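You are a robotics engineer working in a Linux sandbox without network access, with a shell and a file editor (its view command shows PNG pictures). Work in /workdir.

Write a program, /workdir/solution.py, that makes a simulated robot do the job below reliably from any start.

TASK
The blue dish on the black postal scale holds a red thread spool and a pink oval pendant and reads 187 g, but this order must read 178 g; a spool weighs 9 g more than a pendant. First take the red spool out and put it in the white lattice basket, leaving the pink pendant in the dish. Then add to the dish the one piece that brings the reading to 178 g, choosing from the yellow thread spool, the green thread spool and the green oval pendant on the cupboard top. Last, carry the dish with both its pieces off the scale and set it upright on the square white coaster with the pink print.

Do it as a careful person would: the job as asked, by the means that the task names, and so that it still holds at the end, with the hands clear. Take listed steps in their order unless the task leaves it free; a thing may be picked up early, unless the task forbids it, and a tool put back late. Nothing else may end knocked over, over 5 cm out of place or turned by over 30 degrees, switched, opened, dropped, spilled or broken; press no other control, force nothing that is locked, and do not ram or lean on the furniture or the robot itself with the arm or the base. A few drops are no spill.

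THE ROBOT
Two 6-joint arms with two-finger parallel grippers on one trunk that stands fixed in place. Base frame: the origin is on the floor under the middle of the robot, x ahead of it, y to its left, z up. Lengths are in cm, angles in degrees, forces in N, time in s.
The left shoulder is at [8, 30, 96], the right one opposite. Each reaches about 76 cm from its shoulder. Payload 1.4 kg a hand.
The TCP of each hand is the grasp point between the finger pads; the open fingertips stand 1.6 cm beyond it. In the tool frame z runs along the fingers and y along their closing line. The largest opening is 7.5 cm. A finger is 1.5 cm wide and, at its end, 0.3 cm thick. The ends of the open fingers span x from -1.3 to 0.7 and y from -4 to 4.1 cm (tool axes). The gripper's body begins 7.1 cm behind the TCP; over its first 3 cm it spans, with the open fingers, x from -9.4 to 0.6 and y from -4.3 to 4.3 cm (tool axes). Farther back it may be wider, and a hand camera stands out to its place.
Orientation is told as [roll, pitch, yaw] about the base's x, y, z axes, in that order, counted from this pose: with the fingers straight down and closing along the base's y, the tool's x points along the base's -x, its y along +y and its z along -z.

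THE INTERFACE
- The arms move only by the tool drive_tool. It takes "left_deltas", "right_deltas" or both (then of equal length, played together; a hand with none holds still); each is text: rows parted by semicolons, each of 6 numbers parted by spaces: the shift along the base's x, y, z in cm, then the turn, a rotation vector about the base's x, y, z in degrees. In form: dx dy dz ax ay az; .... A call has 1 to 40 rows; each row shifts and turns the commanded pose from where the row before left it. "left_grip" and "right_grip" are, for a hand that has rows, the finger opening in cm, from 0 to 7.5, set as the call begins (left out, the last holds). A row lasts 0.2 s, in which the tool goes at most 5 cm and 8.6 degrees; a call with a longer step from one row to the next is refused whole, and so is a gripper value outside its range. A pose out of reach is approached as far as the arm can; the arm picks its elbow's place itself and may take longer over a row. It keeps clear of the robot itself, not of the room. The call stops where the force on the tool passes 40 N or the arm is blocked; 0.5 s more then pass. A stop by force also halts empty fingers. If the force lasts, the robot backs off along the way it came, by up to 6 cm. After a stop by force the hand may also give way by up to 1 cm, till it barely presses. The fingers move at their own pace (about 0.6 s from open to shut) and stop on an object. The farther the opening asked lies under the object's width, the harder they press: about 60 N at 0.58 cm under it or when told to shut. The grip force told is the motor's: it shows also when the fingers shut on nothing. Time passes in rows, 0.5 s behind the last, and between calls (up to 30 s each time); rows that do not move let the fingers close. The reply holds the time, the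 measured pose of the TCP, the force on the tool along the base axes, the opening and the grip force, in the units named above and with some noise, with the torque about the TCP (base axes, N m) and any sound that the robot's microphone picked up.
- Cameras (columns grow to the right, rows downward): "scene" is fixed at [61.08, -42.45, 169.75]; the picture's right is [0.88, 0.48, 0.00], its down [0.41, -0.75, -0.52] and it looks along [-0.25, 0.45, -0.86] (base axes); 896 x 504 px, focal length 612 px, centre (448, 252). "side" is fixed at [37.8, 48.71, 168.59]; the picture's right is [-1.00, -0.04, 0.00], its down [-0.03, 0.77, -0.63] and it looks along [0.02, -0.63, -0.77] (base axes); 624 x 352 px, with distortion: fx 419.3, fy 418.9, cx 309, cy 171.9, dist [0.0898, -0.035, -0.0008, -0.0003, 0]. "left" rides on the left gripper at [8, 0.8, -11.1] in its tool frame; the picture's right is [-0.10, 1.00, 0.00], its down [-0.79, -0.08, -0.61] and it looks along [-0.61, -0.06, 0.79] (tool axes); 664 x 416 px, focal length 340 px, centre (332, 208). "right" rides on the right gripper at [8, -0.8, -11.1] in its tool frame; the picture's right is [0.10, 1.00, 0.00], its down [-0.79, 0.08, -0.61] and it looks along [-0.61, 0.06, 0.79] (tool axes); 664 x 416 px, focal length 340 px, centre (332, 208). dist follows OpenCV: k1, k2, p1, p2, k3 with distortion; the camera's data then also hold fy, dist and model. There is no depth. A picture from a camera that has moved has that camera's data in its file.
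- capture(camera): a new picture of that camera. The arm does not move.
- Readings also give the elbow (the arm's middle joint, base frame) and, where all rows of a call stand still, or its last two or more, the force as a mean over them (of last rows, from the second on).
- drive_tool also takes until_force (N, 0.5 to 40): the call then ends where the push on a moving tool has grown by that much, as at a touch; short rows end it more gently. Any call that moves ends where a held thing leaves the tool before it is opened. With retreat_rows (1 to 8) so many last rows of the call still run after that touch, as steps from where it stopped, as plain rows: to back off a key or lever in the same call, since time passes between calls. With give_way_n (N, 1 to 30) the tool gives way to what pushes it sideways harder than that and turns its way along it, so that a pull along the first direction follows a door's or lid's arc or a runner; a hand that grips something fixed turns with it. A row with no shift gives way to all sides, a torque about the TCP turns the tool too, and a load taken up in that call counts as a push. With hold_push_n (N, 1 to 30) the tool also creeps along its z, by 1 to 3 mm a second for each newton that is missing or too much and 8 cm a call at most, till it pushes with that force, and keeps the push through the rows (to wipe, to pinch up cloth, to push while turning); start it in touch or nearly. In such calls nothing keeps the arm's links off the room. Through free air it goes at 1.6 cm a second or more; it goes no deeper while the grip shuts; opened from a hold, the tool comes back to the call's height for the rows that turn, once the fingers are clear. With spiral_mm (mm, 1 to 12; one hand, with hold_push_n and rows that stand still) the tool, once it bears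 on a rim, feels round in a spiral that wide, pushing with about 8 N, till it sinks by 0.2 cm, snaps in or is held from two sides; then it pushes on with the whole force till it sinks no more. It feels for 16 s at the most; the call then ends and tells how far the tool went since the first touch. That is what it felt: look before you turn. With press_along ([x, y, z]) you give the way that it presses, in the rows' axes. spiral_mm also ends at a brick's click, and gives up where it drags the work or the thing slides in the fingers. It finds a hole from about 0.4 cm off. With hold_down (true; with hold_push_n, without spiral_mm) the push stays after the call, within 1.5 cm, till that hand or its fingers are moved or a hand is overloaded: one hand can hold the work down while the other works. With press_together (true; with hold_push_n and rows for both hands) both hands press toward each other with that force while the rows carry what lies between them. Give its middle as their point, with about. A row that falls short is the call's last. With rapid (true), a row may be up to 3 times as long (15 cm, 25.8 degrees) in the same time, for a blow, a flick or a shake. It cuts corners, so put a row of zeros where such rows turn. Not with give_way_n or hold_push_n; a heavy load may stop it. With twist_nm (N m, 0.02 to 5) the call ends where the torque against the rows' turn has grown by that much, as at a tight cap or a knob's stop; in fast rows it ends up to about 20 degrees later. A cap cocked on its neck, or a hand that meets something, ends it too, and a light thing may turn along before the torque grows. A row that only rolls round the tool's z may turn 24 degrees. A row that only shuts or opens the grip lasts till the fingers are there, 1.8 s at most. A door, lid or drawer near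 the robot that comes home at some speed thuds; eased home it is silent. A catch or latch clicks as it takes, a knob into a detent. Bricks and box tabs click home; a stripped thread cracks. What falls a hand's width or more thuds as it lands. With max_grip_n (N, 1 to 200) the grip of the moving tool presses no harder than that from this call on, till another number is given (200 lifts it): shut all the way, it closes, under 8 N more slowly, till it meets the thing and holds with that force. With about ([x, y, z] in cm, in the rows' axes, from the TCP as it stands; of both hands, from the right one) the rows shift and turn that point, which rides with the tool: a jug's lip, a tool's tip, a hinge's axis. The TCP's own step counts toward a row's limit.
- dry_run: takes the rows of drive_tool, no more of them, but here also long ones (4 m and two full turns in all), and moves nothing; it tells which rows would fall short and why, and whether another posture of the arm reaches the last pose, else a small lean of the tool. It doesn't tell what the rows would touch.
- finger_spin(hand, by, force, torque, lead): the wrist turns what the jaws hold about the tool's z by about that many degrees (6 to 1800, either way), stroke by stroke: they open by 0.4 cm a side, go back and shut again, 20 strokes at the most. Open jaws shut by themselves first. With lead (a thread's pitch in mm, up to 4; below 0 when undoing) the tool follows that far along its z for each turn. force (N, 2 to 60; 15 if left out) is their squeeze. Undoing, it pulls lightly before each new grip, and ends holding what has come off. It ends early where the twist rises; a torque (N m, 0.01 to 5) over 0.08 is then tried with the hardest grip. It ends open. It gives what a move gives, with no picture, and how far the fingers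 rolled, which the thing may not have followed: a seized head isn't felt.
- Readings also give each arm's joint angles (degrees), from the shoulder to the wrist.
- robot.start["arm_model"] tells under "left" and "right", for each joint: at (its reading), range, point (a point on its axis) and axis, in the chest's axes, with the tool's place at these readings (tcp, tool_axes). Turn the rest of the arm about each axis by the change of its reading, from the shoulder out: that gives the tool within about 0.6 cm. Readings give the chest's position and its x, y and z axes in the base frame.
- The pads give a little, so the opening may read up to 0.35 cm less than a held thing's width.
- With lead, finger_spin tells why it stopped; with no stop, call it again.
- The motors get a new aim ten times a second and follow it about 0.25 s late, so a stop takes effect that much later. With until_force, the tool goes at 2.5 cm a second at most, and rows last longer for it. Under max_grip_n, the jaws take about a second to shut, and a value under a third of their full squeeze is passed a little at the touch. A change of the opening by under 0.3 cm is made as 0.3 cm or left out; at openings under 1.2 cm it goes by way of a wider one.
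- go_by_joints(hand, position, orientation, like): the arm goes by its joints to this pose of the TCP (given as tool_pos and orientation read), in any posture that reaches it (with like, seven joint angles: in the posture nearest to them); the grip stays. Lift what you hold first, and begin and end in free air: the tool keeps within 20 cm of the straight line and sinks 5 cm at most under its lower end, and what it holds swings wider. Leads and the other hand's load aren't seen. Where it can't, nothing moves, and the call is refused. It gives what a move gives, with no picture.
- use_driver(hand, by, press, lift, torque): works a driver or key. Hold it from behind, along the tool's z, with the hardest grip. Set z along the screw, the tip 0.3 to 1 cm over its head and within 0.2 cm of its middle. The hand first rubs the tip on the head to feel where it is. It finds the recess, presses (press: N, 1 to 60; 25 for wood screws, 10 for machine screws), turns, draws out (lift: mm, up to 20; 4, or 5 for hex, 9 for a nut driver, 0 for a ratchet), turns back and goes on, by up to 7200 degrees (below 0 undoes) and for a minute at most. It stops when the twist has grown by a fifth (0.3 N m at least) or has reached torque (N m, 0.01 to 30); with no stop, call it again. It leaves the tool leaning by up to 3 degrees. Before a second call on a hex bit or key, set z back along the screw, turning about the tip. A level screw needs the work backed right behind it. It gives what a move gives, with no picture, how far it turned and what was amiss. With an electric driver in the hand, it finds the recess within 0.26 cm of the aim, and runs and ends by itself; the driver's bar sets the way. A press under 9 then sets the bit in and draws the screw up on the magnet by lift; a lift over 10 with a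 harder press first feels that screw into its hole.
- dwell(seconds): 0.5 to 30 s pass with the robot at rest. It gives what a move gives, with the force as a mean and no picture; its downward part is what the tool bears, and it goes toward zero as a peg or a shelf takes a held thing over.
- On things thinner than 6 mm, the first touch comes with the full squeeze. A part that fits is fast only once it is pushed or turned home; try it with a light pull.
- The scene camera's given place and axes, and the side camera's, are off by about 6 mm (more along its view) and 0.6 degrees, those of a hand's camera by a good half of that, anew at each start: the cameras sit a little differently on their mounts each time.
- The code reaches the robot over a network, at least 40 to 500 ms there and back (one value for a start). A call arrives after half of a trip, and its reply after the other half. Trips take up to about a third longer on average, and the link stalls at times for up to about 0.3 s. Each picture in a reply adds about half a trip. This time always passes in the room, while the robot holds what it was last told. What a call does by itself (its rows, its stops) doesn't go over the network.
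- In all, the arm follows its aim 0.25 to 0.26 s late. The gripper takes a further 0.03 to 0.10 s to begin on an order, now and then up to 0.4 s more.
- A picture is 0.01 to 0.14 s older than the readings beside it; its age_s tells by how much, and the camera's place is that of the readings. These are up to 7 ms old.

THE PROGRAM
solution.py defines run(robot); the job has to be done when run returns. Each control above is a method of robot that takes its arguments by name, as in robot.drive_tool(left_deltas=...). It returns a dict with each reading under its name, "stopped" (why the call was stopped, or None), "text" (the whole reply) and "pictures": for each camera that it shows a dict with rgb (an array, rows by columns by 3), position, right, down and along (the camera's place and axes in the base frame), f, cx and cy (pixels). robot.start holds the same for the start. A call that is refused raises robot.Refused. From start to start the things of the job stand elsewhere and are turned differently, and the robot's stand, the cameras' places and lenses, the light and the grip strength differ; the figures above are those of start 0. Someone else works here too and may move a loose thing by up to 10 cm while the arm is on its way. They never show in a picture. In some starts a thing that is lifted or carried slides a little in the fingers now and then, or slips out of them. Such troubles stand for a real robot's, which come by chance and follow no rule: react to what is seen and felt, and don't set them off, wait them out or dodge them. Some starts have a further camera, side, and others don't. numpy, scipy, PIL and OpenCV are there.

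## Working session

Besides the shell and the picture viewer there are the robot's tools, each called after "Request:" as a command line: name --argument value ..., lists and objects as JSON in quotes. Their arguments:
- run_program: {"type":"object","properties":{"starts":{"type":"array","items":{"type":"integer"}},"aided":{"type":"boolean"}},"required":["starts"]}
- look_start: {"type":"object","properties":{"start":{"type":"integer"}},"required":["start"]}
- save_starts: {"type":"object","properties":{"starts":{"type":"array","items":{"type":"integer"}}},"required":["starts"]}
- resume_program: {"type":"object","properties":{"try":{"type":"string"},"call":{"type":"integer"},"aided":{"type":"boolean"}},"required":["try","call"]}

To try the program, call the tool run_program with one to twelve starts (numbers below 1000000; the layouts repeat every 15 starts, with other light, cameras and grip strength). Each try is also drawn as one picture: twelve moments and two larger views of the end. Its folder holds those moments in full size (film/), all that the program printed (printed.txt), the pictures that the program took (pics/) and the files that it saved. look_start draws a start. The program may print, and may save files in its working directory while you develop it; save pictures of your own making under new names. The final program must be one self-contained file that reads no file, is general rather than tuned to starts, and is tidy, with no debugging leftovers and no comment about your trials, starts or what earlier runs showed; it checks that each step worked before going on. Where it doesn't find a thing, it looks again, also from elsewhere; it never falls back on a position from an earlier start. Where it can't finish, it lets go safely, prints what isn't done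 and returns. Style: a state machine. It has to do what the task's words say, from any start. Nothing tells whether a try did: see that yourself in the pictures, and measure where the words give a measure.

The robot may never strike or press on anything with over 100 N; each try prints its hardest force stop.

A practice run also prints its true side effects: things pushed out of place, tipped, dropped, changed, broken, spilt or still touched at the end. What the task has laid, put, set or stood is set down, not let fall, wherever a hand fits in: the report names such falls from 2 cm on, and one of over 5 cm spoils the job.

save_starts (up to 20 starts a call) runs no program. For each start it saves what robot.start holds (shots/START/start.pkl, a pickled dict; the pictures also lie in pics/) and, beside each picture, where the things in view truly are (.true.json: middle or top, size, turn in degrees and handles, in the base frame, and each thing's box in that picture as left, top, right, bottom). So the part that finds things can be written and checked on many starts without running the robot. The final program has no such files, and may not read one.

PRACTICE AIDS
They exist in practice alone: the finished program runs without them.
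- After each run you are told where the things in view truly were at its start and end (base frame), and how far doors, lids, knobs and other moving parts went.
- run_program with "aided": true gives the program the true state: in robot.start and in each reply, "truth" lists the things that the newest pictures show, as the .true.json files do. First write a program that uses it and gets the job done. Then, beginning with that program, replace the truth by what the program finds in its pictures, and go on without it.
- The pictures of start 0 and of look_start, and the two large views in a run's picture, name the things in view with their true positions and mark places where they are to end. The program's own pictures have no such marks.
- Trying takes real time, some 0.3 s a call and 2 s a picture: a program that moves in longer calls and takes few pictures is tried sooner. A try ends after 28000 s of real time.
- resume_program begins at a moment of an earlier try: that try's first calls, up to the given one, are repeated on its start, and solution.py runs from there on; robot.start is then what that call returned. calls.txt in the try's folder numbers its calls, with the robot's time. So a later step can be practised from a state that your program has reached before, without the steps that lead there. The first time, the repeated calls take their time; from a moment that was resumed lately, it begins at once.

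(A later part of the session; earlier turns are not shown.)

```bash
cd /workdir; ls; ls dev runs; cat dev/p1.py
```

```text
dev
pics
runs
shots
solution.py
start0
summ.py
dev:
calib.py
col.py
explib.py
fing.py
kin.py
mont.py
ov.py
p1.py
t_fixed.py

runs:
002_start0
003_start0
"""Swap the red spool in the dish for the green pendant, then move the dish to the coaster.

The fixed cameras give the rough places of things. Before each grasp and each release the
hand's camera fits the outline of the thing, which gives its pose relative to the fingers
however far the arm is from its readings. Lengths are in cm, angles in degrees.
"""
from dataclasses import dataclass, replace
from enum import Enum, auto
from typing import Callable

import cv2
import numpy as np
from scipy.ndimage import map_coordinates, uniform_filter1d
from scipy.spatial.transform import Rotation

TOP = 85.0                                  # height of the cupboard top
AREA = np.array([[20.0, -45.0], [75.0, 50.0]])      # the part of it that is searched
UP = np.array([0.0, 0.0, 1.0])


# ---------------------------------------------------------------------------- geometry

def unit(v):
    return v / (np.linalg.norm(v, axis=-1, keepdims=True) + 1e-12)


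def turn(vector):
    return Rotation.from_rotvec(vector, degrees=True).as_matrix()


def turn_vector(matrix):
    return Rotation.from_matrix(matrix).as_rotvec(degrees=True)


def yaw(angle):
    return turn(angle * UP)


def bearing(v):
    return np.degrees(np.arctan2(v[1], v[0]))


def level(angle):
    """The level unit vector with this bearing."""
    return yaw(angle)[:, 0]


def lean(axis):
    """The angle between an axis and the vertical."""
    return np.degrees(np.arccos(np.clip(axis[2], -1, 1)))


def righting(axis):
    """The smallest turn that makes an axis point up."""
    return turn(unit(np.cross(axis, UP)) * lean(axis))


def gap(a, b):
    """The level distance between two points."""
    return float(np.linalg.norm(a[:2] - b[:2]))


def ring(radius, z, count):
    angles = np.linspace(0, 2 * np.pi, count, endpoint=False)
    return np.c_[radius * np.cos(angles), radius * np.sin(angles), np.full(count, z)]


def grid(half_x, half_y, step):
    x, y = np.meshgrid(np.arange(-half_x, half_x + 1e-6, step),
                       np.arange(-half_y, half_y + 1e-6, step))
    return np.c_[x.ravel(), y.ravel(), np.zeros(x.size)]


@dataclass(frozen=True)
class Pose:
    p: np.ndarray
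    R: np.ndarray

    def __matmul__(self, other):
        return Pose(self.place(other.p), self.R @ other.R)

    def place(self, points):
        return np.asarray(points) @ self.R.T + self.p

    def local(self, points):
        return (points - self.p) @ self.R

    def inverse(self):
        return Pose(-self.p @ self.R, self.R.T)

    def shifted(self, shift):
        return Pose(self.p + shift, self.R)

    def turned(self, matrix):
        return Pose(self.p, matrix @ self.R)

    def at_height(self, z):
        return self.shifted((z - self.p[2]) * UP)

    def toward(self, other, share):
        rest = turn_vector(other.R @ self.R.T)
        return self.shifted(share * (other.p - self.p)).turned(turn(share * rest))

    @property
    def axis(self):
        return self.R[:, 2]


def upright(point, angle=0.0):
    return Pose(np.array(point, float), yaw(angle))


# ---------------------------------------------------------------------------- the things

@dataclass(frozen=True)
class Contour:
    """Points of an outline, its direction there, and the way that the channel falls.

    With a width it is a bright band instead of an edge.
    """
    points: np.ndarray
    along: np.ndarray
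    out: np.ndarray
    channel: str
    width: float = 0.0

    def where(self, keep):
        return replace(self, points=self.points[keep], along=self.along[keep], out=self.out[keep])

    def facing(self, eye):
        return ((eye - self.points) * self.out).sum(1) > 0


def circle(radius, z, channel, count, width=0.0):
    out = ring(1.0, 0.0, count)
    return Contour(ring(radius, z, count), np.cross(UP, out), out, channel, width)


def line(a, b, out, channel, count, width=0.0):
    along = unit(np.subtract(b, a))
    return Contour(np.linspace(a, b, count), np.tile(along, (count, 1)),
                   np.tile(out, (count, 1)), channel, width)


def rectangle(half, z, corner, channel, width=0.0):
    sides = []
    for k, out in enumerate(ring(1.0, 0.0, 4)):
        middle = out * half[k % 2] + z * UP
        reach = half[1 - k % 2] - corner
        span = np.cross(UP, out) * reach
        sides.append(line(middle - span, middle + span, out, channel, int(5 * reach), width))
    return sides


def silhouette(radius, low, high, channel, count, eye):
    """The outline of a flat upright cylinder seen from above."""
    top, foot = circle(radius, high, channel, count), circle(radius, low, channel, count)
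    return [top.where(~top.facing(eye)), foot.where(foot.facing(eye))]


@dataclass(frozen=True, eq=False)
class Kind:
    """A thing's model. Its origin is in the middle of its foot and its z points up."""
    name: str
    height: float
    radius: float
    top: Callable               # (x, y, margin) -> height of its upper side, grown by the margin
    outline: Callable = None    # eye -> contours
    hue: tuple = None           # where a patch of colour tells its place
    turns: range = range(1)     # the bearings in which it looks different
    sure: float = 0.6           # share of its outline that has to show

    @property
    def middle(self):
        return self.height / 2 * UP

    @property
    def hull(self):
        return np.vstack([ring(self.radius, z, 16) for z in (0, self.height)] + [np.zeros((1, 3))])


def round_top(radius, height):
    return lambda x, y, margin: np.where(np.hypot(x, y) < radius + margin, height, -np.inf)


def box_top(half, height):
    return lambda x, y, margin: np.where(
        np.maximum(abs(x) - half[0], abs(y) - half[1]) < margin, height, -np.inf)


DISH_RIM, DISH_HEIGHT, DISH_WALL, DISH_SLOPE = 6.15, 5.1, 0.35, 15.0
DISH_OUTSIDE = ((3.7, 0.0), (5.3, 1.7), (DISH_RIM, DISH_HEIGHT))       # radius, height
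DISH_INSIDE = ((3.5, 0.35), (4.95, 1.85), (DISH_RIM - DISH_WALL, DISH_HEIGHT))
BASKET_HALF, BASKET_HEIGHT, BASKET_WALL, BASKET_FLOOR = np.array([6.25, 4.25]), 6.0, 0.4, 0.3
SCALE_HALF = np.array([11.0, 8.5])
SPOOL_RADIUS, SPOOL_HEIGHT, THREAD_RADIUS, FLANGE = 1.4, 4.3, 1.24, 0.25
PENDANT_RADIUS, PENDANT_EDGE, DOME_RADIUS = 1.7, 0.7, 1.5
LOOP_PLACE, LOOP_RADIUS = np.array([2.25, 0.0, 0.35]), 0.55


def dish_top(x, y, margin):
    radius = np.hypot(x, y)
    inside = np.interp(radius + margin, *zip(*DISH_INSIDE))
    return np.where(radius < DISH_RIM + margin, inside, -np.inf)


def basket_top(x, y, margin):
    beyond = np.maximum(abs(x) - BASKET_HALF[0], abs(y) - BASKET_HALF[1])
    return np.select([beyond < -BASKET_WALL - margin, beyond < margin],
                     [BASKET_FLOOR, BASKET_HEIGHT], -np.inf)


def spool_outline(eye):
    near_z, near_out = (SPOOL_HEIGHT, UP) if eye[2] > SPOOL_HEIGHT / 2 else (0.0, -UP)
    contours = []
    for z, out in ((0.0, -UP), (SPOOL_HEIGHT, UP)):
        face_shows = (eye - z * UP) @ out > 0
        end = circle(SPOOL_RADIUS if face_shows else THREAD_RADIUS, z - FLANGE * out[2], "red", 28)
        end = end.where(end.out @ unit(eye * [1, 1, 0]) > 0.3)
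        contours.append(replace(end, out=np.tile(out, (len(end.out), 1))))
        if face_shows:
            face = circle(SPOOL_RADIUS, z, "white", 28)
            contours += [face.where(~face.facing(eye)), circle(0.33, z, "dark", 10)]
    off = np.hypot(eye[0], eye[1])
    if off > 2 * SPOOL_RADIUS:
        steep = max(0.0, (eye - near_z * UP) @ near_out) / off
        hidden = FLANGE + 0.2 + min(0.65 * steep, 2.5)
        for side in (-1, 1):
            out = level(bearing(eye) + side * np.degrees(np.arccos(THREAD_RADIUS / off)))
            ends = [THREAD_RADIUS * out + near_z * UP - depth * near_out
                    for depth in (hidden, SPOOL_HEIGHT - FLANGE - 0.2)]
            contours.append(line(*ends, out, "red", 12))
    return contours


def pendant_outline(channel):
    return lambda eye: ([circle(DOME_RADIUS, PENDANT_EDGE, channel, 40)]
                        + silhouette(PENDANT_RADIUS, 0.0, PENDANT_EDGE, "gold", 32, eye))


def pendant_top(x, y, margin):
    return np.maximum(round_top(PENDANT_RADIUS, 0.9)(x, y, margin),
                      round_top(LOOP_RADIUS, 0.5)(x - LOOP_PLACE[0], y, margin))


def tape(name, height, channel):
    return Kind(name, height, 2.4, round_top(2.4, height),
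                lambda eye: [circle(1.95, height, channel, 36, width=0.9)], sure=0.4)


def spare_spool(name, hue):
    return Kind(name, SPOOL_HEIGHT, SPOOL_RADIUS, round_top(SPOOL_RADIUS + 1, SPOOL_HEIGHT), hue=hue)


DISH = Kind("dish", DISH_HEIGHT, DISH_OUTSIDE[0][0], dish_top,
            lambda eye: [circle(DISH_RIM, DISH_HEIGHT, "blue", 90)])
SCALE = Kind("scale", 1.8, 8.5, box_top(SCALE_HALF, 1.8),
             lambda eye: rectangle(SCALE_HALF, 1.5, 2.0, "dark"), turns=range(0, 180, 4), sure=0.4)
BASKET = Kind("basket", BASKET_HEIGHT, 4.25, basket_top,
              lambda eye: rectangle(BASKET_HALF - BASKET_WALL / 2, BASKET_HEIGHT - 0.1, 0.4,
                                    "lilac", BASKET_WALL), turns=range(0, 180, 4))
COASTER = Kind("coaster", 0.4, 4.75, round_top(5.5, 0.4),
               lambda eye: [circle(3.98, 0.4, "ink", 72, width=0.12)])
SPOOL = Kind("red spool", SPOOL_HEIGHT, SPOOL_RADIUS, round_top(SPOOL_RADIUS, SPOOL_HEIGHT),
             spool_outline, hue=(346, 372), sure=0.55)
GREEN_PENDANT = Kind("green pendant", PENDANT_EDGE, PENDANT_RADIUS, pendant_top,
                     pendant_outline("green"), hue=(148, 182))
PINK_PENDANT = Kind("pink pendant", PENDANT_EDGE, PENDANT_RADIUS, pendant_top,
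                    pendant_outline("red"), hue=(320, 345))
TAPES = (tape("purple tape", 3.0, "purple"), tape("pink tape", 1.5, "lilac"))
SPARE_SPOOLS = (spare_spool("yellow spool", (40, 56)), spare_spool("green spool", (105, 146)))


# ---------------------------------------------------------------------------- the hand's shape

FINGER_BACK = 0.7
FINGER = np.array([                 # sections: z, x of the flaring edge, thickness
    [1.6, -0.6, 0.3], [0.8, -1.3, 0.3], [0.15, -2.0, 0.42], [-1.0, -2.7, 0.65], [-2.3, -3.9, 1.1],
    [-3.4, -5.3, 1.55], [-4.3, -7.0, 1.95], [-5.2, -9.0, 2.2], [-7.1, -9.4, 2.2]])
FINGER_SEEN_OUTER = np.array([      # a finger's outline as its camera sees it, y from the pad
    [0.7, 0.3, 0.7], [0.7, 0.42, 0.15], [0.7, 0.65, -1.0], [0.7, 1.1, -2.3], [0.7, 1.55, -3.4],
    [0.7, 1.95, -4.3]])
FINGER_SEEN_INNER = np.array([[0.1, 0, 1.35], [-0.7, 0, 1.3], [-1.7, 0, 0.5], [-2.4, 0, -0.5],
                              [-3.3, 0, -2.1]])
FINGER_SEEN_TIP = np.array([[0.7, 0.05, 0.86], [0.7, 0.25, 0.86]])
CAMERA_PLACE, CAMERA_RADIUS = np.array([8.0, 0.0, -11.1]), 2.0
WIDE = 7.5


def on_finger(points, opening, side):
    return (points + [0, opening / 2, 0]) * [1, side, 1]


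def finger_points(z_values):
    flare, thick = (np.interp(z_values, FINGER[::-1, 0], FINGER[::-1, k]) for k in (1, 2))
    return np.vstack([np.c_[FINGER_BACK + share * (flare - FINGER_BACK), y * thick, z_values]
                      for share in (0, 0.5, 1) for y in (0, 1)])


def hand_points(opening):
    """Points on the surface of the fingers and the camera, in the tool frame."""
    finger = finger_points(np.r_[np.arange(1.6, -3, -0.4), np.arange(-3, -7.2, -1.0)])
    camera = CAMERA_PLACE + CAMERA_RADIUS * np.vstack([np.eye(3), -np.eye(3)])
    palm = np.linspace([FINGER_BACK, -4.3, -7.1], [FINGER_BACK, 4.3, -7.1], 7)
    return np.vstack([on_finger(finger, opening, side) for side in (-1, 1)] + [camera, palm])


def finger_outline(opening):
    contours = []
    for side in (-1, 1):
        for chain, out in ((FINGER_SEEN_OUTER, [0, side, 0]), (FINGER_SEEN_INNER, [0, -side, 0]),
                           (FINGER_SEEN_TIP, [1, 0, 1])):
            corners = on_finger(chain, opening, side)
            contours += [line(a, b, out, "dark", 4) for a, b in zip(corners, corners[1:])]
    return contours


# ---------------------------------------------------------------------------- seeing

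class View:
    """One picture, free of distortion and colour cast, and the camera that took it."""

    def __init__(self, picture, camera=None):
        self.camera = camera or camera_of(picture)
        self.f = np.array([picture["f"], picture.get("fy", picture["f"])])
        self.centre = np.array([picture["cx"], picture["cy"]]) - 0.5
        rgb = picture["rgb"]
        if "dist" in picture:
            lens = np.vstack([np.c_[np.diag(self.f), self.centre], UP])
            rgb = cv2.undistort(rgb, lens, np.array(picture["dist"], float))
        self.size = np.array(rgb.shape[1::-1])
        self.hidden = np.zeros(rgb.shape[:2], np.uint8)
        image = cv2.GaussianBlur(rgb.astype(np.float32), (0, 0), 0.7)
        image /= self._white(image)
        self.hsv = cv2.cvtColor(image, cv2.COLOR_RGB2HSV)
        r, g, b = cv2.split(image)
        grey = (r + g + b) / 3
        pale = (self.hsv[..., 1] < 0.3) & (grey > 0.45)
        pale = cv2.erode(pale.astype(np.uint8), np.ones((3, 3)))
        self.channels = {
            "blue": 3 * (b - r), "red": 2 * (r - g), "green": 2 * (g - r), "gold": 1.5 * (g - b),
            "purple": 3 * (np.minimum(r, b) - g), "ink": 5 * (r - g) * pale,
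            "lilac": grey + 2 * (b - g), "white": image.min(axis=2), "dark": -grey}

    def _white(self, image):
        """The colour of the bare cupboard top."""
        uv = self.project(grid(18, 38, 1.0) + [52, 0, TOP])
        colours = image[tuple(uv[self.shows(uv)].astype(int).T[::-1])]
        if len(colours) < 100:
            colours = image.reshape(-1, 3)[::50]
        grey = colours.mean(1)
        plain = (np.ptp(colours, axis=1) < 0.35 * grey) & (grey > 0.6 * np.percentile(grey, 92))
        return np.median(colours[plain] if plain.sum() > 20 else colours, axis=0) + 1e-3

    def project(self, points):
        q = self.camera.local(points)
        return self.centre + self.f * q[..., :2] / np.maximum(q[..., 2:], 0.1)

    def slope(self, points, normals):
        """How far each point's image goes along its normal for a cm along x, y and z."""
        q = self.camera.local(points)
        across = normals * self.f / q[:, 2:]
        return np.c_[across, -(across * q[:, :2]).sum(1) / q[:, 2]] @ self.camera.R.T

    def pixels_per_cm(self, point):
        return self.f[0] / max(self.camera.local(point)[2], 3.0)

    def on_level(self, uv, z):
        ray = self.camera.R @ np.r_[(uv - self.centre) / self.f, 1]
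        return self.camera.p + ray * (z - self.camera.p[2]) / min(ray[2], -1e-3)

    def shows(self, uv):
        inside = ((uv > 3) & (uv < self.size - 4)).all(axis=-1)
        inside[inside] = self.hidden[tuple(uv[inside].astype(int).T[::-1])] == 0
        return inside

    def sample(self, channel, uv):
        return map_coordinates(self.channels[channel], [uv[..., 1], uv[..., 0]], order=1,
                               mode="nearest")

    def shape(self, points):
        """The mask of the convex body with these corners."""
        mask = np.zeros_like(self.hidden)
        corners = np.clip(self.project(points), -5000, 5000).round().astype(np.int32)
        return cv2.fillConvexPoly(mask, cv2.convexHull(corners), 1)

    def without(self, mask):
        """The same view with more of it hidden."""
        view = object.__new__(View)
        view.__dict__.update(self.__dict__, hidden=self.hidden | mask)
        return view

    def without_hand(self, tool, opening):
        bodies = [on_finger(finger_points(np.array(z)), opening, side)
                  for side in (-1, 1) for z in ([0.9, -1.0], [-1.0, -3.4], [-3.4, -7.1])]
        bodies.append([[x, y, z] for x in (-9.4, 0.7) for y in (-6, 6) for z in (-5.9, -12)])
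        mask = np.max([self.shape(tool.place(body)) for body in bodies], axis=0)
        return self.without(cv2.dilate(mask, np.ones((5, 5))))

    def without_dish(self, dish, look_into):
        mask = self.shape(dish.place(np.vstack([ring(r, z, 32) for r, z in DISH_OUTSIDE])))
        if look_into:
            mask &= 1 - self.shape(dish.place(ring(*DISH_INSIDE[-1], 32)))
        return self.without(mask)


def camera_of(picture):
    axes = np.array([picture["right"], picture["down"], picture["along"]]).T
    return Pose(np.array(picture["position"], float), Rotation.from_matrix(axes).as_matrix())


@dataclass(frozen=True)
class Sighting:
    pose: Pose
    share: float        # of the outline in view, the part that the picture confirms
    shown: float        # the part of the outline that is in view

    @property
    def merit(self):
        return self.share * min(1.0, 0.5 + self.shown)


def match(view, contours, pose, reach):
    """Find the picture's edges within reach (pixels) of the contours of a thing at this pose."""
    offsets = np.linspace(-reach, reach, 2 * int(min(4 * reach, 30)) + 1)
    found, shown, total = [np.zeros((0, 7))], 0, 0
    for contour in contours:
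        total += len(contour.points)
        contour = contour.where(view.shows(view.project(pose.place(contour.points))))
        if not len(contour.points):
            continue
        shown += len(contour.points)
        uv, ahead, outside = (view.project(pose.place(contour.points + 0.01 * step))
                              for step in (0, contour.along, contour.out))
        normals = unit((ahead - uv)[:, ::-1] * [1, -1])
        outward = ((outside - uv) * normals).sum(1) / 0.01
        normals *= np.sign(outward)[:, None]

        def fall(at):
            inner, outer = (view.sample(contour.channel, uv[:, None] + normals[:, None]
                                        * (offsets + at + side)[..., None]) for side in (-1, 1))
            return inner - outer

        if contour.width:
            half = np.maximum(abs(outward) * contour.width / 2, 1.0)[:, None]
            a, b = fall(half), -fall(-half)
            response = uniform_filter1d(np.minimum(a, b) + (a + b) / 4, 3, axis=0)
        else:
            response = fall(0.0)
        best = (response * (1 - 0.3 * (offsets / reach) ** 2)).argmax(1)
        good = (response.max(1) > 0.06) & (best > 0) & (best < len(offsets) - 1)
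        found.append(np.c_[contour.points, uv + normals * offsets[best, None], normals][good])
    return np.split(np.vstack(found), [3, 5], axis=1), shown, total


def fit(view, outline, seed, doubt, reach):
    """Fit a thing's pose to the picture.

    doubt: how far the seed may be off in x, y, z and about them; reach: how far to search (cm).
    """
    pose, prior = seed, 1 / np.square(doubt)
    first = reach * view.pixels_per_cm(seed.p)
    for pixels in np.maximum([first, first / 1.6, first / 2.5, first / 4, 3, 2.5], 2.5):
        contours = outline(pose.local(view.camera.p))
        (points, uv, normals), shown, total = match(view, contours, pose, pixels)
        if len(points) < 8:
            return None
        noise = pixels / 5
        for _ in range(3):
            placed = pose.place(points)
            error = ((view.project(placed) - uv) * normals).sum(1)
            slope = view.slope(placed, normals)
            jacobian = np.c_[slope, np.radians(np.cross(placed - pose.p, slope))]
            weight = 0.4 / (noise ** 2 + error ** 2)
            strayed = np.r_[pose.p - seed.p, turn_vector(pose.R @ seed.R.T)]
            step = -np.linalg.solve(jacobian.T * weight @ jacobian + np.diag(prior),
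                                    jacobian.T @ (weight * error) + prior * strayed)
            pose = pose.shifted(step[:3]).turned(turn(step[3:]))
    if (strayed ** 2 * prior).max() > 16:
        return None
    return Sighting(pose, (abs(error) < 1.2).sum() / shown, shown / total)


def best_fit(view, kind, seeds, doubt, reach, least_shown=0.3):
    """The best fit from any of the seeds, or None if the picture doesn't bear it out."""
    fits = [fit(view, kind.outline, seed, doubt, reach) for seed in seeds]
    fits = [f for f in fits if f and f.share >= kind.sure and f.shown >= least_shown]
    return max(fits, key=lambda f: f.merit, default=None)


def outline_places(view, kind, foot, area=AREA, count=4):
    """Upright poses at which the picture, seen from above, is most like a thing's flat outline."""
    cell = 0.2
    contours = kind.outline(100 * UP)
    points, out = (np.vstack([getattr(c, part) for c in contours]) for part in ("points", "out"))
    width, radius = contours[0].width, int(np.hypot(*points[:, :2].T).max() / cell) + 6
    xs, ys = (np.arange(low - radius * cell, high + radius * cell, cell) for low, high in area.T)
    plane = np.stack(np.broadcast_arrays(xs[:, None], ys, foot + points[0, 2]), axis=-1)
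    uv = view.project(plane)
    flat, shows = view.sample(contours[0].channel, uv), view.shows(uv)
    if width:
        size = 2 * int(width / cell / 2) + 5
        flat = np.clip(cv2.morphologyEx(flat, cv2.MORPH_TOPHAT, np.ones((size, size))), 0, 0.2)
        strokes = ((0.0, 1.0), (-width - 0.5, -0.5), (width + 0.5, -0.5))
    else:
        flat = np.clip(flat, -0.6, 0.4)
        strokes = ((-0.3, 1.0), (0.4, -1.0))
    if shows.sum() < 100:
        return []
    flat = cv2.GaussianBlur(np.where(shows, flat, np.median(flat[shows])), (0, 0), 1.0)
    scores = []
    for angle in kind.turns:
        pattern = np.zeros((2 * radius + 1, 2 * radius + 1), np.float32)
        for offset, weight in strokes:
            cells = ((points + offset * out) @ yaw(angle).T / cell).round().astype(int) + radius
            np.add.at(pattern, tuple(np.clip(cells[:, :2], 0, 2 * radius).T), weight)
        scores.append(cv2.matchTemplate(flat.astype(np.float32), pattern, cv2.TM_CCORR))
    score, angles = np.max(scores, axis=0), np.argmax(scores, axis=0)
    places = []
    for _ in range(count):
        i, j = np.unravel_index(score.argmax(), score.shape)
        places.append(upright([xs[i + radius], ys[j + radius], foot], kind.turns[angles[i, j]]))
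        score[max(i - 4, 0):i + 5, max(j - 4, 0):j + 5] = -np.inf
    return places


def colour_places(view, kind, ground):
    """Upright poses under the patches that have a thing's colour and size, the largest first."""
    hue, saturation, value = cv2.split(view.hsv)
    low, high = kind.hue
    mask = ((hue - low) % 360 < high - low) & (saturation > 0.3) & (saturation * value > 0.07)
    mask = cv2.morphologyEx((mask & (view.hidden == 0)).astype(np.uint8), cv2.MORPH_OPEN,
                            np.ones((2, 2)))
    _, _, stats, centres = cv2.connectedComponentsWithStats(mask)
    places = []
    for pixels, centre in zip(stats[1:, cv2.CC_STAT_AREA], centres[1:]):
        rise = max(kind.height / 2, 0.7)
        point = view.on_level(centre, TOP + 1 + rise)
        foot = ground(point)
        point = view.on_level(centre, foot + rise)
        size = pixels / view.pixels_per_cm(point) ** 2
        if pixels >= 10 and 0.6 < size < 20 and ((AREA[0] < point[:2]) & (point[:2] < AREA[1])).all():
            places.append((size, upright([*point[:2], foot])))
    return [pose for _, pose in sorted(places, key=lambda place: -place[0])]


def with_loop(view, pose):
    """A pendant's pose, turned so that its x points at the loop."""
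    angles = np.arange(0, 360, 5)
    loop = ring(0.4, 0.0, 10) + LOOP_PLACE
    uv = view.project(pose.place(np.array([loop @ yaw(angle).T for angle in angles])))
    body = view.without(view.shape(pose.place(GREEN_PENDANT.hull * [1.03, 1.03, 1])))
    gold = np.where(body.shows(uv), view.sample("gold", uv), 0.08).mean(axis=1)
    return pose @ upright([0, 0, 0], angles[uniform_filter1d(gold, 3, mode="wrap").argmax()])
```

```bash
cd /workdir; cat dev/kin.py; cat dev/explib.py; cat dev/t_fixed.py; cat dev/mont.py; cat dev/calib.py; cat dev/fing.py; cat dev/ov.py
```

```text
import numpy as np, pickle
from scipy.spatial.transform import Rotation as Rot
from scipy.optimize import least_squares
R0=np.diag([-1.,1,-1])
class Arm:
    def __init__(s,start,side):
        m=start['arm_model'][side]
        s.at=np.array(m['at']);s.rng=np.array(m['range']);s.pt=np.array(m['point'])+start['chest position'];s.ax=np.array(m['axis'])
        s.tcp=np.array(m['tcp'])+start['chest position'];s.R=np.array(m['tool_axes']).T
        s.idx=[i for i in range(7) if np.linalg.norm(s.ax[i])>0.5]
    def fk(s,q,pts=False):
        R=np.eye(3);t=np.zeros(3);P=[]
        for i,a in zip(s.idx,q):
            P.append(R@s.pt[i]+t)
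            r=Rot.from_rotvec(s.ax[i]/np.linalg.norm(s.ax[i])*np.radians(a-s.at[i])).as_matrix()
            t=R@(s.pt[i]-r@s.pt[i])+t; R=R@r
        if pts: return np.array(P)
        return R@s.tcp+t,R@s.R
    def ik(s,p,R,q0=None):
        lo,hi=s.rng[s.idx].T
        q0=s.at[s.idx] if q0 is None else q0
        def f(q):
            a,b=s.fk(q); return np.r_[a-p,20*Rot.from_matrix(b@R.T).as_rotvec()]
        r=least_squares(f,np.clip(q0,lo+.01,hi-.01),bounds=(lo,hi))
        return r.x,np.linalg.norm(r.fun)
def pose(az,tilt,spin=0):
    return Rot.from_euler('z',az,degrees=True).as_matrix()@Rot.from_euler('y',-tilt,degrees=True).as_matrix()@Rot.from_euler('z',spin,degrees=True).as_matrix()@R0
if __name__=='__main__':
    st=pickle.load(open('shots/0/start.pkl','rb'))
    A=Arm(st,'left')
    for spin in (0,90):
      for z in (86,90,100,110):
        row=[]
        for tilt in (-10,0,10,20,30,40,50):
            best=None
            for r in np.arange(70,30,-0.5):
                q,e=A.ik(np.array([6+r,30,z]),pose(0,tilt,spin))
                if e<0.05 and q[2]>15: best=r;break
            row.append(best)
        print(spin,z,row)
    for r,t in [(30,0),(40,0),(46,0),(50,15),(55,28),(60,38)]:
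        q,e=A.ik(np.array([6+r,30,89]),pose(0,t)); print(r,t,q.round(),round(e,2),A.fk(q,True)[2:4].round(1).tolist())
import pickle, numpy as np
from scipy.spatial.transform import Rotation as Rot
R0=np.diag([-1.,1,-1])
def rot(a,d): return Rot.from_euler(a,d,degrees=True).as_matrix()
def pose(az,tilt,spin=0): return rot('z',az)@rot('y',-tilt)@rot('z',spin)@R0
BASE={'left':np.array([6.,30]),'right':np.array([6.,-30])}
class H:
    def __init__(s,robot,side):
        s.r=robot;s.side=side;s.read(robot.start);s.cp=s.p.copy();s.cR=s.R.copy();s.log=[]
    def read(s,d):
        s.d=d;s.p=np.array(d[s.side+'_tool_pos']);s.R=Rot.from_euler('xyz',d[s.side+'_orientation'],degrees=True).as_matrix()@R0
    def go(s,p,R=None,step=2.5,grip=None,hold=0,**kw):
        R=s.cR if R is None else R
        dp=np.array(p)-s.cp; rv=Rot.from_matrix(R@s.cR.T).as_rotvec(degrees=True)
        n=int(max(1,np.ceil(np.linalg.norm(dp)/step),np.ceil(np.linalg.norm(rv)/6)))
        rows=[' '.join('%.4f'%v for v in np.r_[dp,rv]/n)]*n+['0 0 0 0 0 0']*hold
        if grip is not None: kw[s.side+'_grip']=grip
        d=s.r.drive_tool(**{s.side+'_deltas':';'.join(rows)},**kw)
        s.cp=np.array(p,float);s.cR=R;s.read(d)
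        print(s.side,'t',d['clock'],'cmd',s.cp.round(2),'err',(s.p-s.cp).round(2),Rot.from_matrix(s.R@R.T).as_rotvec(degrees=True).round(1),'F',d[s.side+'_force'],'w',d[s.side+'_grip_width'],d[s.side+'_grasp_force'],d['stopped'],list(d.get('pictures',{})))
        return d
    def polar(s,az,r,z,tilt,spin=0,**kw):
        return s.go(np.r_[BASE[s.side]+r*np.array([np.cos(np.radians(az)),np.sin(np.radians(az))]),z],pose(az,tilt,spin),**kw)
    def aim(s,xy):
        v=np.array(xy[:2])-BASE[s.side];return np.degrees(np.arctan2(v[1],v[0])),np.linalg.norm(v)
N=[0]
def snap(robot,cam,tag=''):
    d=robot.capture(camera=cam)
    pickle.dump(d,open('cap%03d_%s%s.pkl'%(N[0],cam,tag),'wb'));N[0]+=1
    return d
def thing(d,name,near=None):
    c=[t for t in d['truth'] if t['name']==name] if isinstance(d['truth'],list) else [t for t in d['truth']['things'] if t['name']==name]
    if near is not None: c.sort(key=lambda t:np.linalg.norm(np.array(t['centre'])[:2]-near[:2]))
    return c[0]
import sys,os,json,pickle,time;sys.path.insert(0,'dev')
from p1 import *
np.set_printoptions(precision=1,suppress=True,linewidth=220)
D=[3,3,.4,.6,.6,10]
for s in sorted(int(x) for x in os.listdir('shots')):
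    st=pickle.load(open(f'shots/{s}/start.pkl','rb'))
    T={}
    for cam in st['pictures']:
        for t in json.load(open(f'shots/{s}/pics/000_{cam}.true.json'))['things']:
            n=t['name']
            if n=='thread spool': n='red' if t['centre'][2]>89 else 'yellow' if t['centre'][0]<50 else 'green'
            T[n]=np.array(t['centre'])
    for cam in('scene','side'):
        t0=time.time();v=View(st['pictures'][cam]);o=[]
        for k,n,foot in((DISH,'blue bead dish',86.8),(SCALE,'postal scale',85),(BASKET,'white basket',85),(COASTER,'pink inked coaster',85)):
            fs=[f for f in [fit(v,k.outline,p,D,.6) for p in outline_places(v,k,foot)] if f]
            good=[f.share for f in fs if gap(f.pose.p,T[n])<3];bad=[f.share for f in fs if gap(f.pose.p,T[n])>=3]
            b=max(fs,key=lambda f:f.merit,default=None)
            o.append('%s %.1f (%.2f|%.2f)'%(k.name[:4],gap(b.pose.p,T[n]) if b else -1,max(good+[0]),max(bad+[0])))
        g=lambda p:87.15 if gap(p,T['blue bead dish'])<6 else 85
        for k,n in((SPOOL,'red'),(GREEN_PENDANT,'green resin pendant'),(PINK_PENDANT,'pink resin pendant'),(SPARE_SPOOLS[0],'yellow'),(SPARE_SPOOLS[1],'green')):
            o.append('%s %s'%(k.name[:3],np.array([gap(p.p,T.get(n,UP)) for p in colour_places(v,k,g)][:3])))
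        print(s,cam[:2],*o,'%.1fs'%(time.time()-t0))
import sys,pickle,glob
from PIL import Image,ImageDraw
def load(f):
    if f.endswith('.pkl'):
        d=pickle.load(open(f,'rb'));return Image.fromarray(list(d['pictures'].values())[0]['rgb'])
    return Image.open(f).convert('RGB')
out=sys.argv[1];cols=int(sys.argv[2]);fs=sys.argv[3:]
w,h=664,416
if cols>3: w,h=498,312
W=Image.new('RGB',(w*cols,h*((len(fs)+cols-1)//cols)))
for i,f in enumerate(fs):
    im=load(f);im.thumbnail((w,h),Image.LANCZOS);ImageDraw.Draw(im).text((3,3),f[-34:],fill=(255,255,0));W.paste(im,(i%cols*w,i//cols*h))
W.save(out)
"""dev only: true camera pose of a hand picture from the true places of the things"""
import pickle,glob,sys,numpy as np,cv2
from scipy.spatial.transform import Rotation as Rot
from scipy.ndimage import map_coordinates
from scipy.optimize import least_squares
def balance(rgb):
    f=rgb.astype(np.float32);l=f.mean(2);s=(f.max(2)-f.min(2))/(l+1)
    m=(l>np.percentile(l,55))&(s<0.3)&(l<240)
    w=np.median(f[m],0);return f/w
def chans(rgb):
    f=cv2.GaussianBlur(balance(rgb),(0,0),0.7);R,G,B=f[...,0],f[...,1],f[...,2]
    return dict(blue=3*(B-R),white=f.min(2),dark=-f.mean(2),green=2*(G-R),pink=4*(R-G),purple=4*((R+B)/2-G),lum=f.mean(2))
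def circ(c,r,z,n=48):
    a=np.linspace(0,2*np.pi,n,endpoint=False);N=np.c_[np.cos(a),np.sin(a),0*a]
    return np.array([c[0],c[1],z])+r*N,N
def rect(c,yaw,sx,sy,z,n=12,cut=0.):
    y=np.radians(yaw);u=np.array([np.cos(y),np.sin(y),0]);v=np.array([-u[1],u[0],0]);c=np.array([c[0],c[1],z]);P=[];N=[]
    for a,b,ha,hb in[(u,v,sx,sy),(-u,v,sx,sy),(v,u,sy,sx),(-v,u,sy,sx)]:
        for t in np.linspace(-1,1,n): P.append(c+a*ha/2+b*t*(hb/2-cut));N.append(a)
    return np.array(P),np.array(N)
DIM=dict(dish=6.12,ring=3.98,dome=1.5,domez=0.72,flange=1.4)
def feats(truth,eye,D=DIM):
    F=[]
    for t in truth:
        n=t['name'];c=t.get('centre')
        if 'foot_top_z' not in t: continue
        z0,z=t['foot_top_z']
        def far(P,N): return ((P-eye)*N).sum(1)>0
        if n=='blue bead dish': F.append((n,*circ(c,D['dish'],z,72),'blue',0))
        elif n=='thread spool' and t['tilt']<5:
            P,N=circ(c,D['flange'],z,24);P[~far(P,N),2]-=0.25
            if z>90: F.append((n,P,N,'white',0))
            P,N=circ(c,0.33,z,8);F.append(('hole',P,N,'dark',0))
        elif n=='postal scale':
            P,N=rect(c,t['yaw'],17,22,z,14,2.5);k=far(P,N);F.append((n,P[k],N[k],'dark',0))
        elif n=='pink inked coaster': F.append((n,*circ(c,D['ring'],z,40),'pink',1))
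        elif n=='green resin pendant':
            y=np.radians(t['yaw']);F.append((n,*circ(np.array(c[:2])-0.55*np.array([np.cos(y),np.sin(y)]),D['dome'],z0+D['domez'],24),'green',0))
        elif n=='white basket': F.append((n,*rect(c,t['yaw'],12.1,8.1,z-0.1,10,0.6),'lum',1))
        elif n=='purple paper tape':
            P,N=circ(c,2.4,z,24);k=far(P,N);F.append((n,P[k],N[k],'purple',0))
    return F
def handmask(side,w=None):
    m=np.zeros((416,664),np.uint8)
    P=np.array([(254,148),(262,160),(250,312),(345,312),(347,355),(418,358),(414,175),(430,162),(590,322),(545,416),(130,416),(78,330),(125,262)])
    if side=='left': P[:,0]=682-P[:,0]+2;P[:,1]+=2;P=np.vstack([P[:10],[(590,416)],[(642,345)],P[12:]]);
    cv2.fillPoly(m,[P.astype(np.int32)],1);return cv2.dilate(m,np.ones((13,13),np.uint8))>0
def camfit(d,truth=None,D=DIM,x0=None,show=None):
    side,c=list(d['pictures'].items())[0];truth=truth or d['truth']
    A=np.array([c['right'],c['down'],c['along']]);C=chans(c['rgb']);H,W=c['rgb'].shape[:2]
    hm=handmask(side) if side in('left','right') else np.zeros((H,W),bool)
    def pr(x,P):
        q=(P-c['position']-x[:3])@Rot.from_rotvec(np.radians(x[3:])).as_matrix()@A.T
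        z=np.maximum(q[:,2],0.5);return np.c_[c['cx']-.5+c['f']*q[:,0]/z,c['cy']-.5+c['f']*q[:,1]/z]
    F=feats(truth,c['position'],D)
    def geo(x,P,N):
        uv=pr(x,P);T=np.cross([0,0,1],N);t=pr(x,P+.01*T)-uv;n=np.c_[t[:,1],-t[:,0]];n/=np.linalg.norm(n,axis=1)[:,None]+1e-9
        n*=np.sign(((pr(x,P+.01*N)-uv)*n).sum(1))[:,None]
        ok=(uv[:,0]>4)&(uv[:,0]<W-5)&(uv[:,1]>4)&(uv[:,1]<H-5)
        ok[ok]&=~hm[uv[ok,1].astype(int),uv[ok,0].astype(int)];return uv,n,ok
    def resp(ch,uv,n,offs,ridge,h=1.):
        def S(o): p=uv[:,None]+n[:,None]*o[None,:,None];return map_coordinates(C[ch],[p[...,1],p[...,0]],order=1,mode='nearest')
        return S(offs)-np.maximum(S(offs-2.5-h),S(offs+2.5+h)) if ridge else S(offs-h)-S(offs+h)
    def refine(x,reaches):
        for reach in reaches:
            offs=np.arange(-reach,reach+.01,.25);M=[]
            for nm,P,N,ch,ridge in F:
                uv,n,ok=geo(x,P,N);r=resp(ch,uv,n,offs,ridge);k=r.argmax(1);s=r.max(1);ok&=(s>0.04)&(k>0)&(k<len(offs)-1)
                M.append((P[ok],(uv+n*offs[k][:,None])[ok],n[ok],[nm]*ok.sum()))
            P,U,Nn=[np.vstack([m[i] for m in M]) for i in range(3)];names=np.array(sum([m[3] for m in M],[]))
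            f=lambda x:np.r_[((pr(x,P)-U)*Nn).sum(1),x[:3]/1.,x[3:]/5]
            r=least_squares(f,x,loss='cauchy',f_scale=max(.6,reach/5));x=r.x
        e=r.fun[:-6];return x,(np.abs(e)<1).sum(),e,names,U,np.sqrt(np.diag(np.linalg.inv(r.jac.T@r.jac)))
    if x0 is None:
        cand=[]
        for a in np.arange(-7,7.1,1):
            for b in np.arange(-7,7.1,1):
                x=np.r_[0,0,0,a*A[0]+b*A[1]];s=0
                for nm,P,N,ch,ridge in F:
                    uv,n,ok=geo(x,P,N);s+=np.clip(resp(ch,uv[ok],n[ok],np.array([-3.,0,3]),ridge,3.).max(1),0,.3).sum()
                cand.append((s,x))
        cand.sort(key=lambda c:-c[0]);x=max([refine(x,(20,12,8,5,3)) for s,x in cand[:6]],key=lambda r:r[1])[0]
    else: x=x0
    x,n,e,names,U,sd=refine(x,(4,3,2.5))
    if show is not None:
        im=c['rgb'].copy()
        for nm,P,N,ch,r in F:
            uv,_,ok=geo(x,P,N)
            for u in uv[ok]: cv2.circle(im,tuple((u*16).astype(int).tolist()),12,(255,255,0),-1,cv2.LINE_AA,4)
        show.append(im)
    return x,n,e,names,sd
def tile(ims,out,cols=3):
    ims=[cv2.resize(i,(664,416)) for i in ims]
    while len(ims)%cols: ims.append(0*ims[0])
    cv2.imwrite(out,np.vstack([np.hstack(ims[i:i+cols]) for i in range(0,len(ims),cols)])[:,:,::-1])
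CAM={'left':np.array([8,.8,-11.1]),'right':np.array([8,-.8,-11.1])}
def toolR(side):
    s=1 if side=='left' else -1
    A=np.array([[-.1*s,1,0],[-.79,-.08*s,-.61],[-.61,-.06*s,.79]]);u,_,v=np.linalg.svd(A);return u@v
if __name__=='__main__':
    show=[];np.set_printoptions(precision=2,suppress=True,linewidth=200)
    truth={}
    for f in sys.argv[1:]:
        for t in pickle.load(open(f,'rb'))['truth']: truth[t['name'],tuple(t['centre'])]=t
    for f in sys.argv[1:]:
        d=pickle.load(open(f,'rb'));side,c=list(d['pictures'].items())[0]
        x,n,e,names,sd=camfit(d,list(truth.values()),show=show)
        s=''
        if side in CAM:
            R=np.array([c['right'],c['down'],c['along']]).T@toolR(side);E=Rot.from_rotvec(np.radians(x[3:])).as_matrix()
            s=('tcp',x[:3]-E@R@CAM[side]+R@CAM[side],'rot in tool',R.T@x[3:])
        print(f[-16:],n,len(e),x,*s,'sd',sd[:3].max().round(2),{str(k)[:7]:round(float(np.median(e[names==k])),1) for k in set(names)})
    tile(show[:9],'pics/a.png');tile(show[9:18],'pics/b.png') if len(show)>9 else 0
import sys;sys.path.insert(0,'dev')
from calib import *
import os
R0=np.diag([-1.,1,-1])
out=[]
for side in('left','right'):
    acc=[];M=[]
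    for s in os.listdir('shots'):
        st=pickle.load(open(f'shots/{s}/start.pkl','rb'));c=st['pictures'][side]
        R=Rot.from_euler('xyz',st[side+'_orientation'],degrees=True).as_matrix()@R0;p=np.array(st[side+'_tool_pos'])
        A=np.array([c['right'],c['down'],c['along']])@R;o=R.T@(c['position']-p);M.append(np.r_[o,A.ravel()])
        acc.append(balance(c['rgb']).mean(2)<.55)
    M=np.array(M);print(side,M.mean(0).round(3),M.std(0).max());o=M.mean(0)[:3];A=M.mean(0)[3:].reshape(3,3)
    m=np.mean(acc,0)
    def ray(u,v): return np.array([(u-331.5)/339.5,(v-207.5)/339.5,1])@A
    for f,(a,b) in enumerate([(60,335),(345,660)]):
        top=np.nonzero((m[120:,a:b]>.45).any(1))[0][0]+120
        for v in list(range(top,top+24,4))+list(range(top+30,315,22)):
            us=np.nonzero(m[v,a:b]>.5)[0]+a
            if not len(us): continue
            outer,inner=(us[0]-.5,us[-1]+.5) if f==0 else (us[-1]+.5,us[0]-.5)
            r=ray(outer,v);P=o+r*(0.7-o[0])/r[0];r=ray(inner,v);Q=o+r*((3.75 if f else -3.75)-o[1])/r[1]
            print(f,v,'outer on x=.7',P.round(2),'inner on y=3.75',Q.round(2))
import pickle,glob,sys,numpy as np,cv2
def proj(c,P):
    A=np.array([c['right'],c['down'],c['along']]);q=(np.atleast_2d(P)-c['position'])@A.T
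    return np.c_[c['cx']+c['f']*q[:,0]/q[:,2],c['cy']+c['f']*q[:,1]/q[:,2]],q[:,2]
def circ(c,r,z):
    a=np.linspace(0,2*np.pi,60);return np.c_[c[0]+r*np.cos(a),c[1]+r*np.sin(a),z+0*a]
def rect(t,z):
    y=np.radians(t['yaw']);u=np.array([np.cos(y),np.sin(y)]);v=np.array([-u[1],u[0]]);s=t['size']
    if t['name']=='postal scale': s=s[1::-1]
    return np.array([[*(np.array(t['centre'][:2])+a*u*s[0]/2+b*v*s[1]/2),z] for a,b in [(1,1),(1,-1),(-1,-1),(-1,1),(1,1)]])
def draw(d,truth):
    c=list(d['pictures'].values())[0];im=c['rgb'].copy()
    for t in truth:
        n=t['name']
        if 'foot_top_z' not in t: continue
        z=t['foot_top_z'][1]
        if n in('blue bead dish','thread spool') or 'tape' in n: P=circ(t['centre'],t['size'][1]/2,z)
        elif n in('white basket','pink inked coaster','postal scale') or 'pendant' in n: P=rect(t,z)
        else: continue
        uv,dz=proj(c,P)
        if dz.min()>1: cv2.polylines(im,[(uv*16).astype(np.int32)],False,(255,0,255),1,cv2.LINE_AA,4)
    return im
if __name__=='__main__':
    fs=sys.argv[2:];ims=[]
    for f in fs:
        d=pickle.load(open(f,'rb'));ims.append(draw(d,d['truth']))
    while len(ims)%3: ims.append(0*ims[0])
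    cv2.imwrite(sys.argv[1],np.vstack([np.hstack(ims[i:i+3]) for i in range(0,len(ims),3)])[:,:,::-1])
    print(d.keys(),{k:v for k,v in list(d['pictures'].values())[0].items() if k!='rgb'})
```

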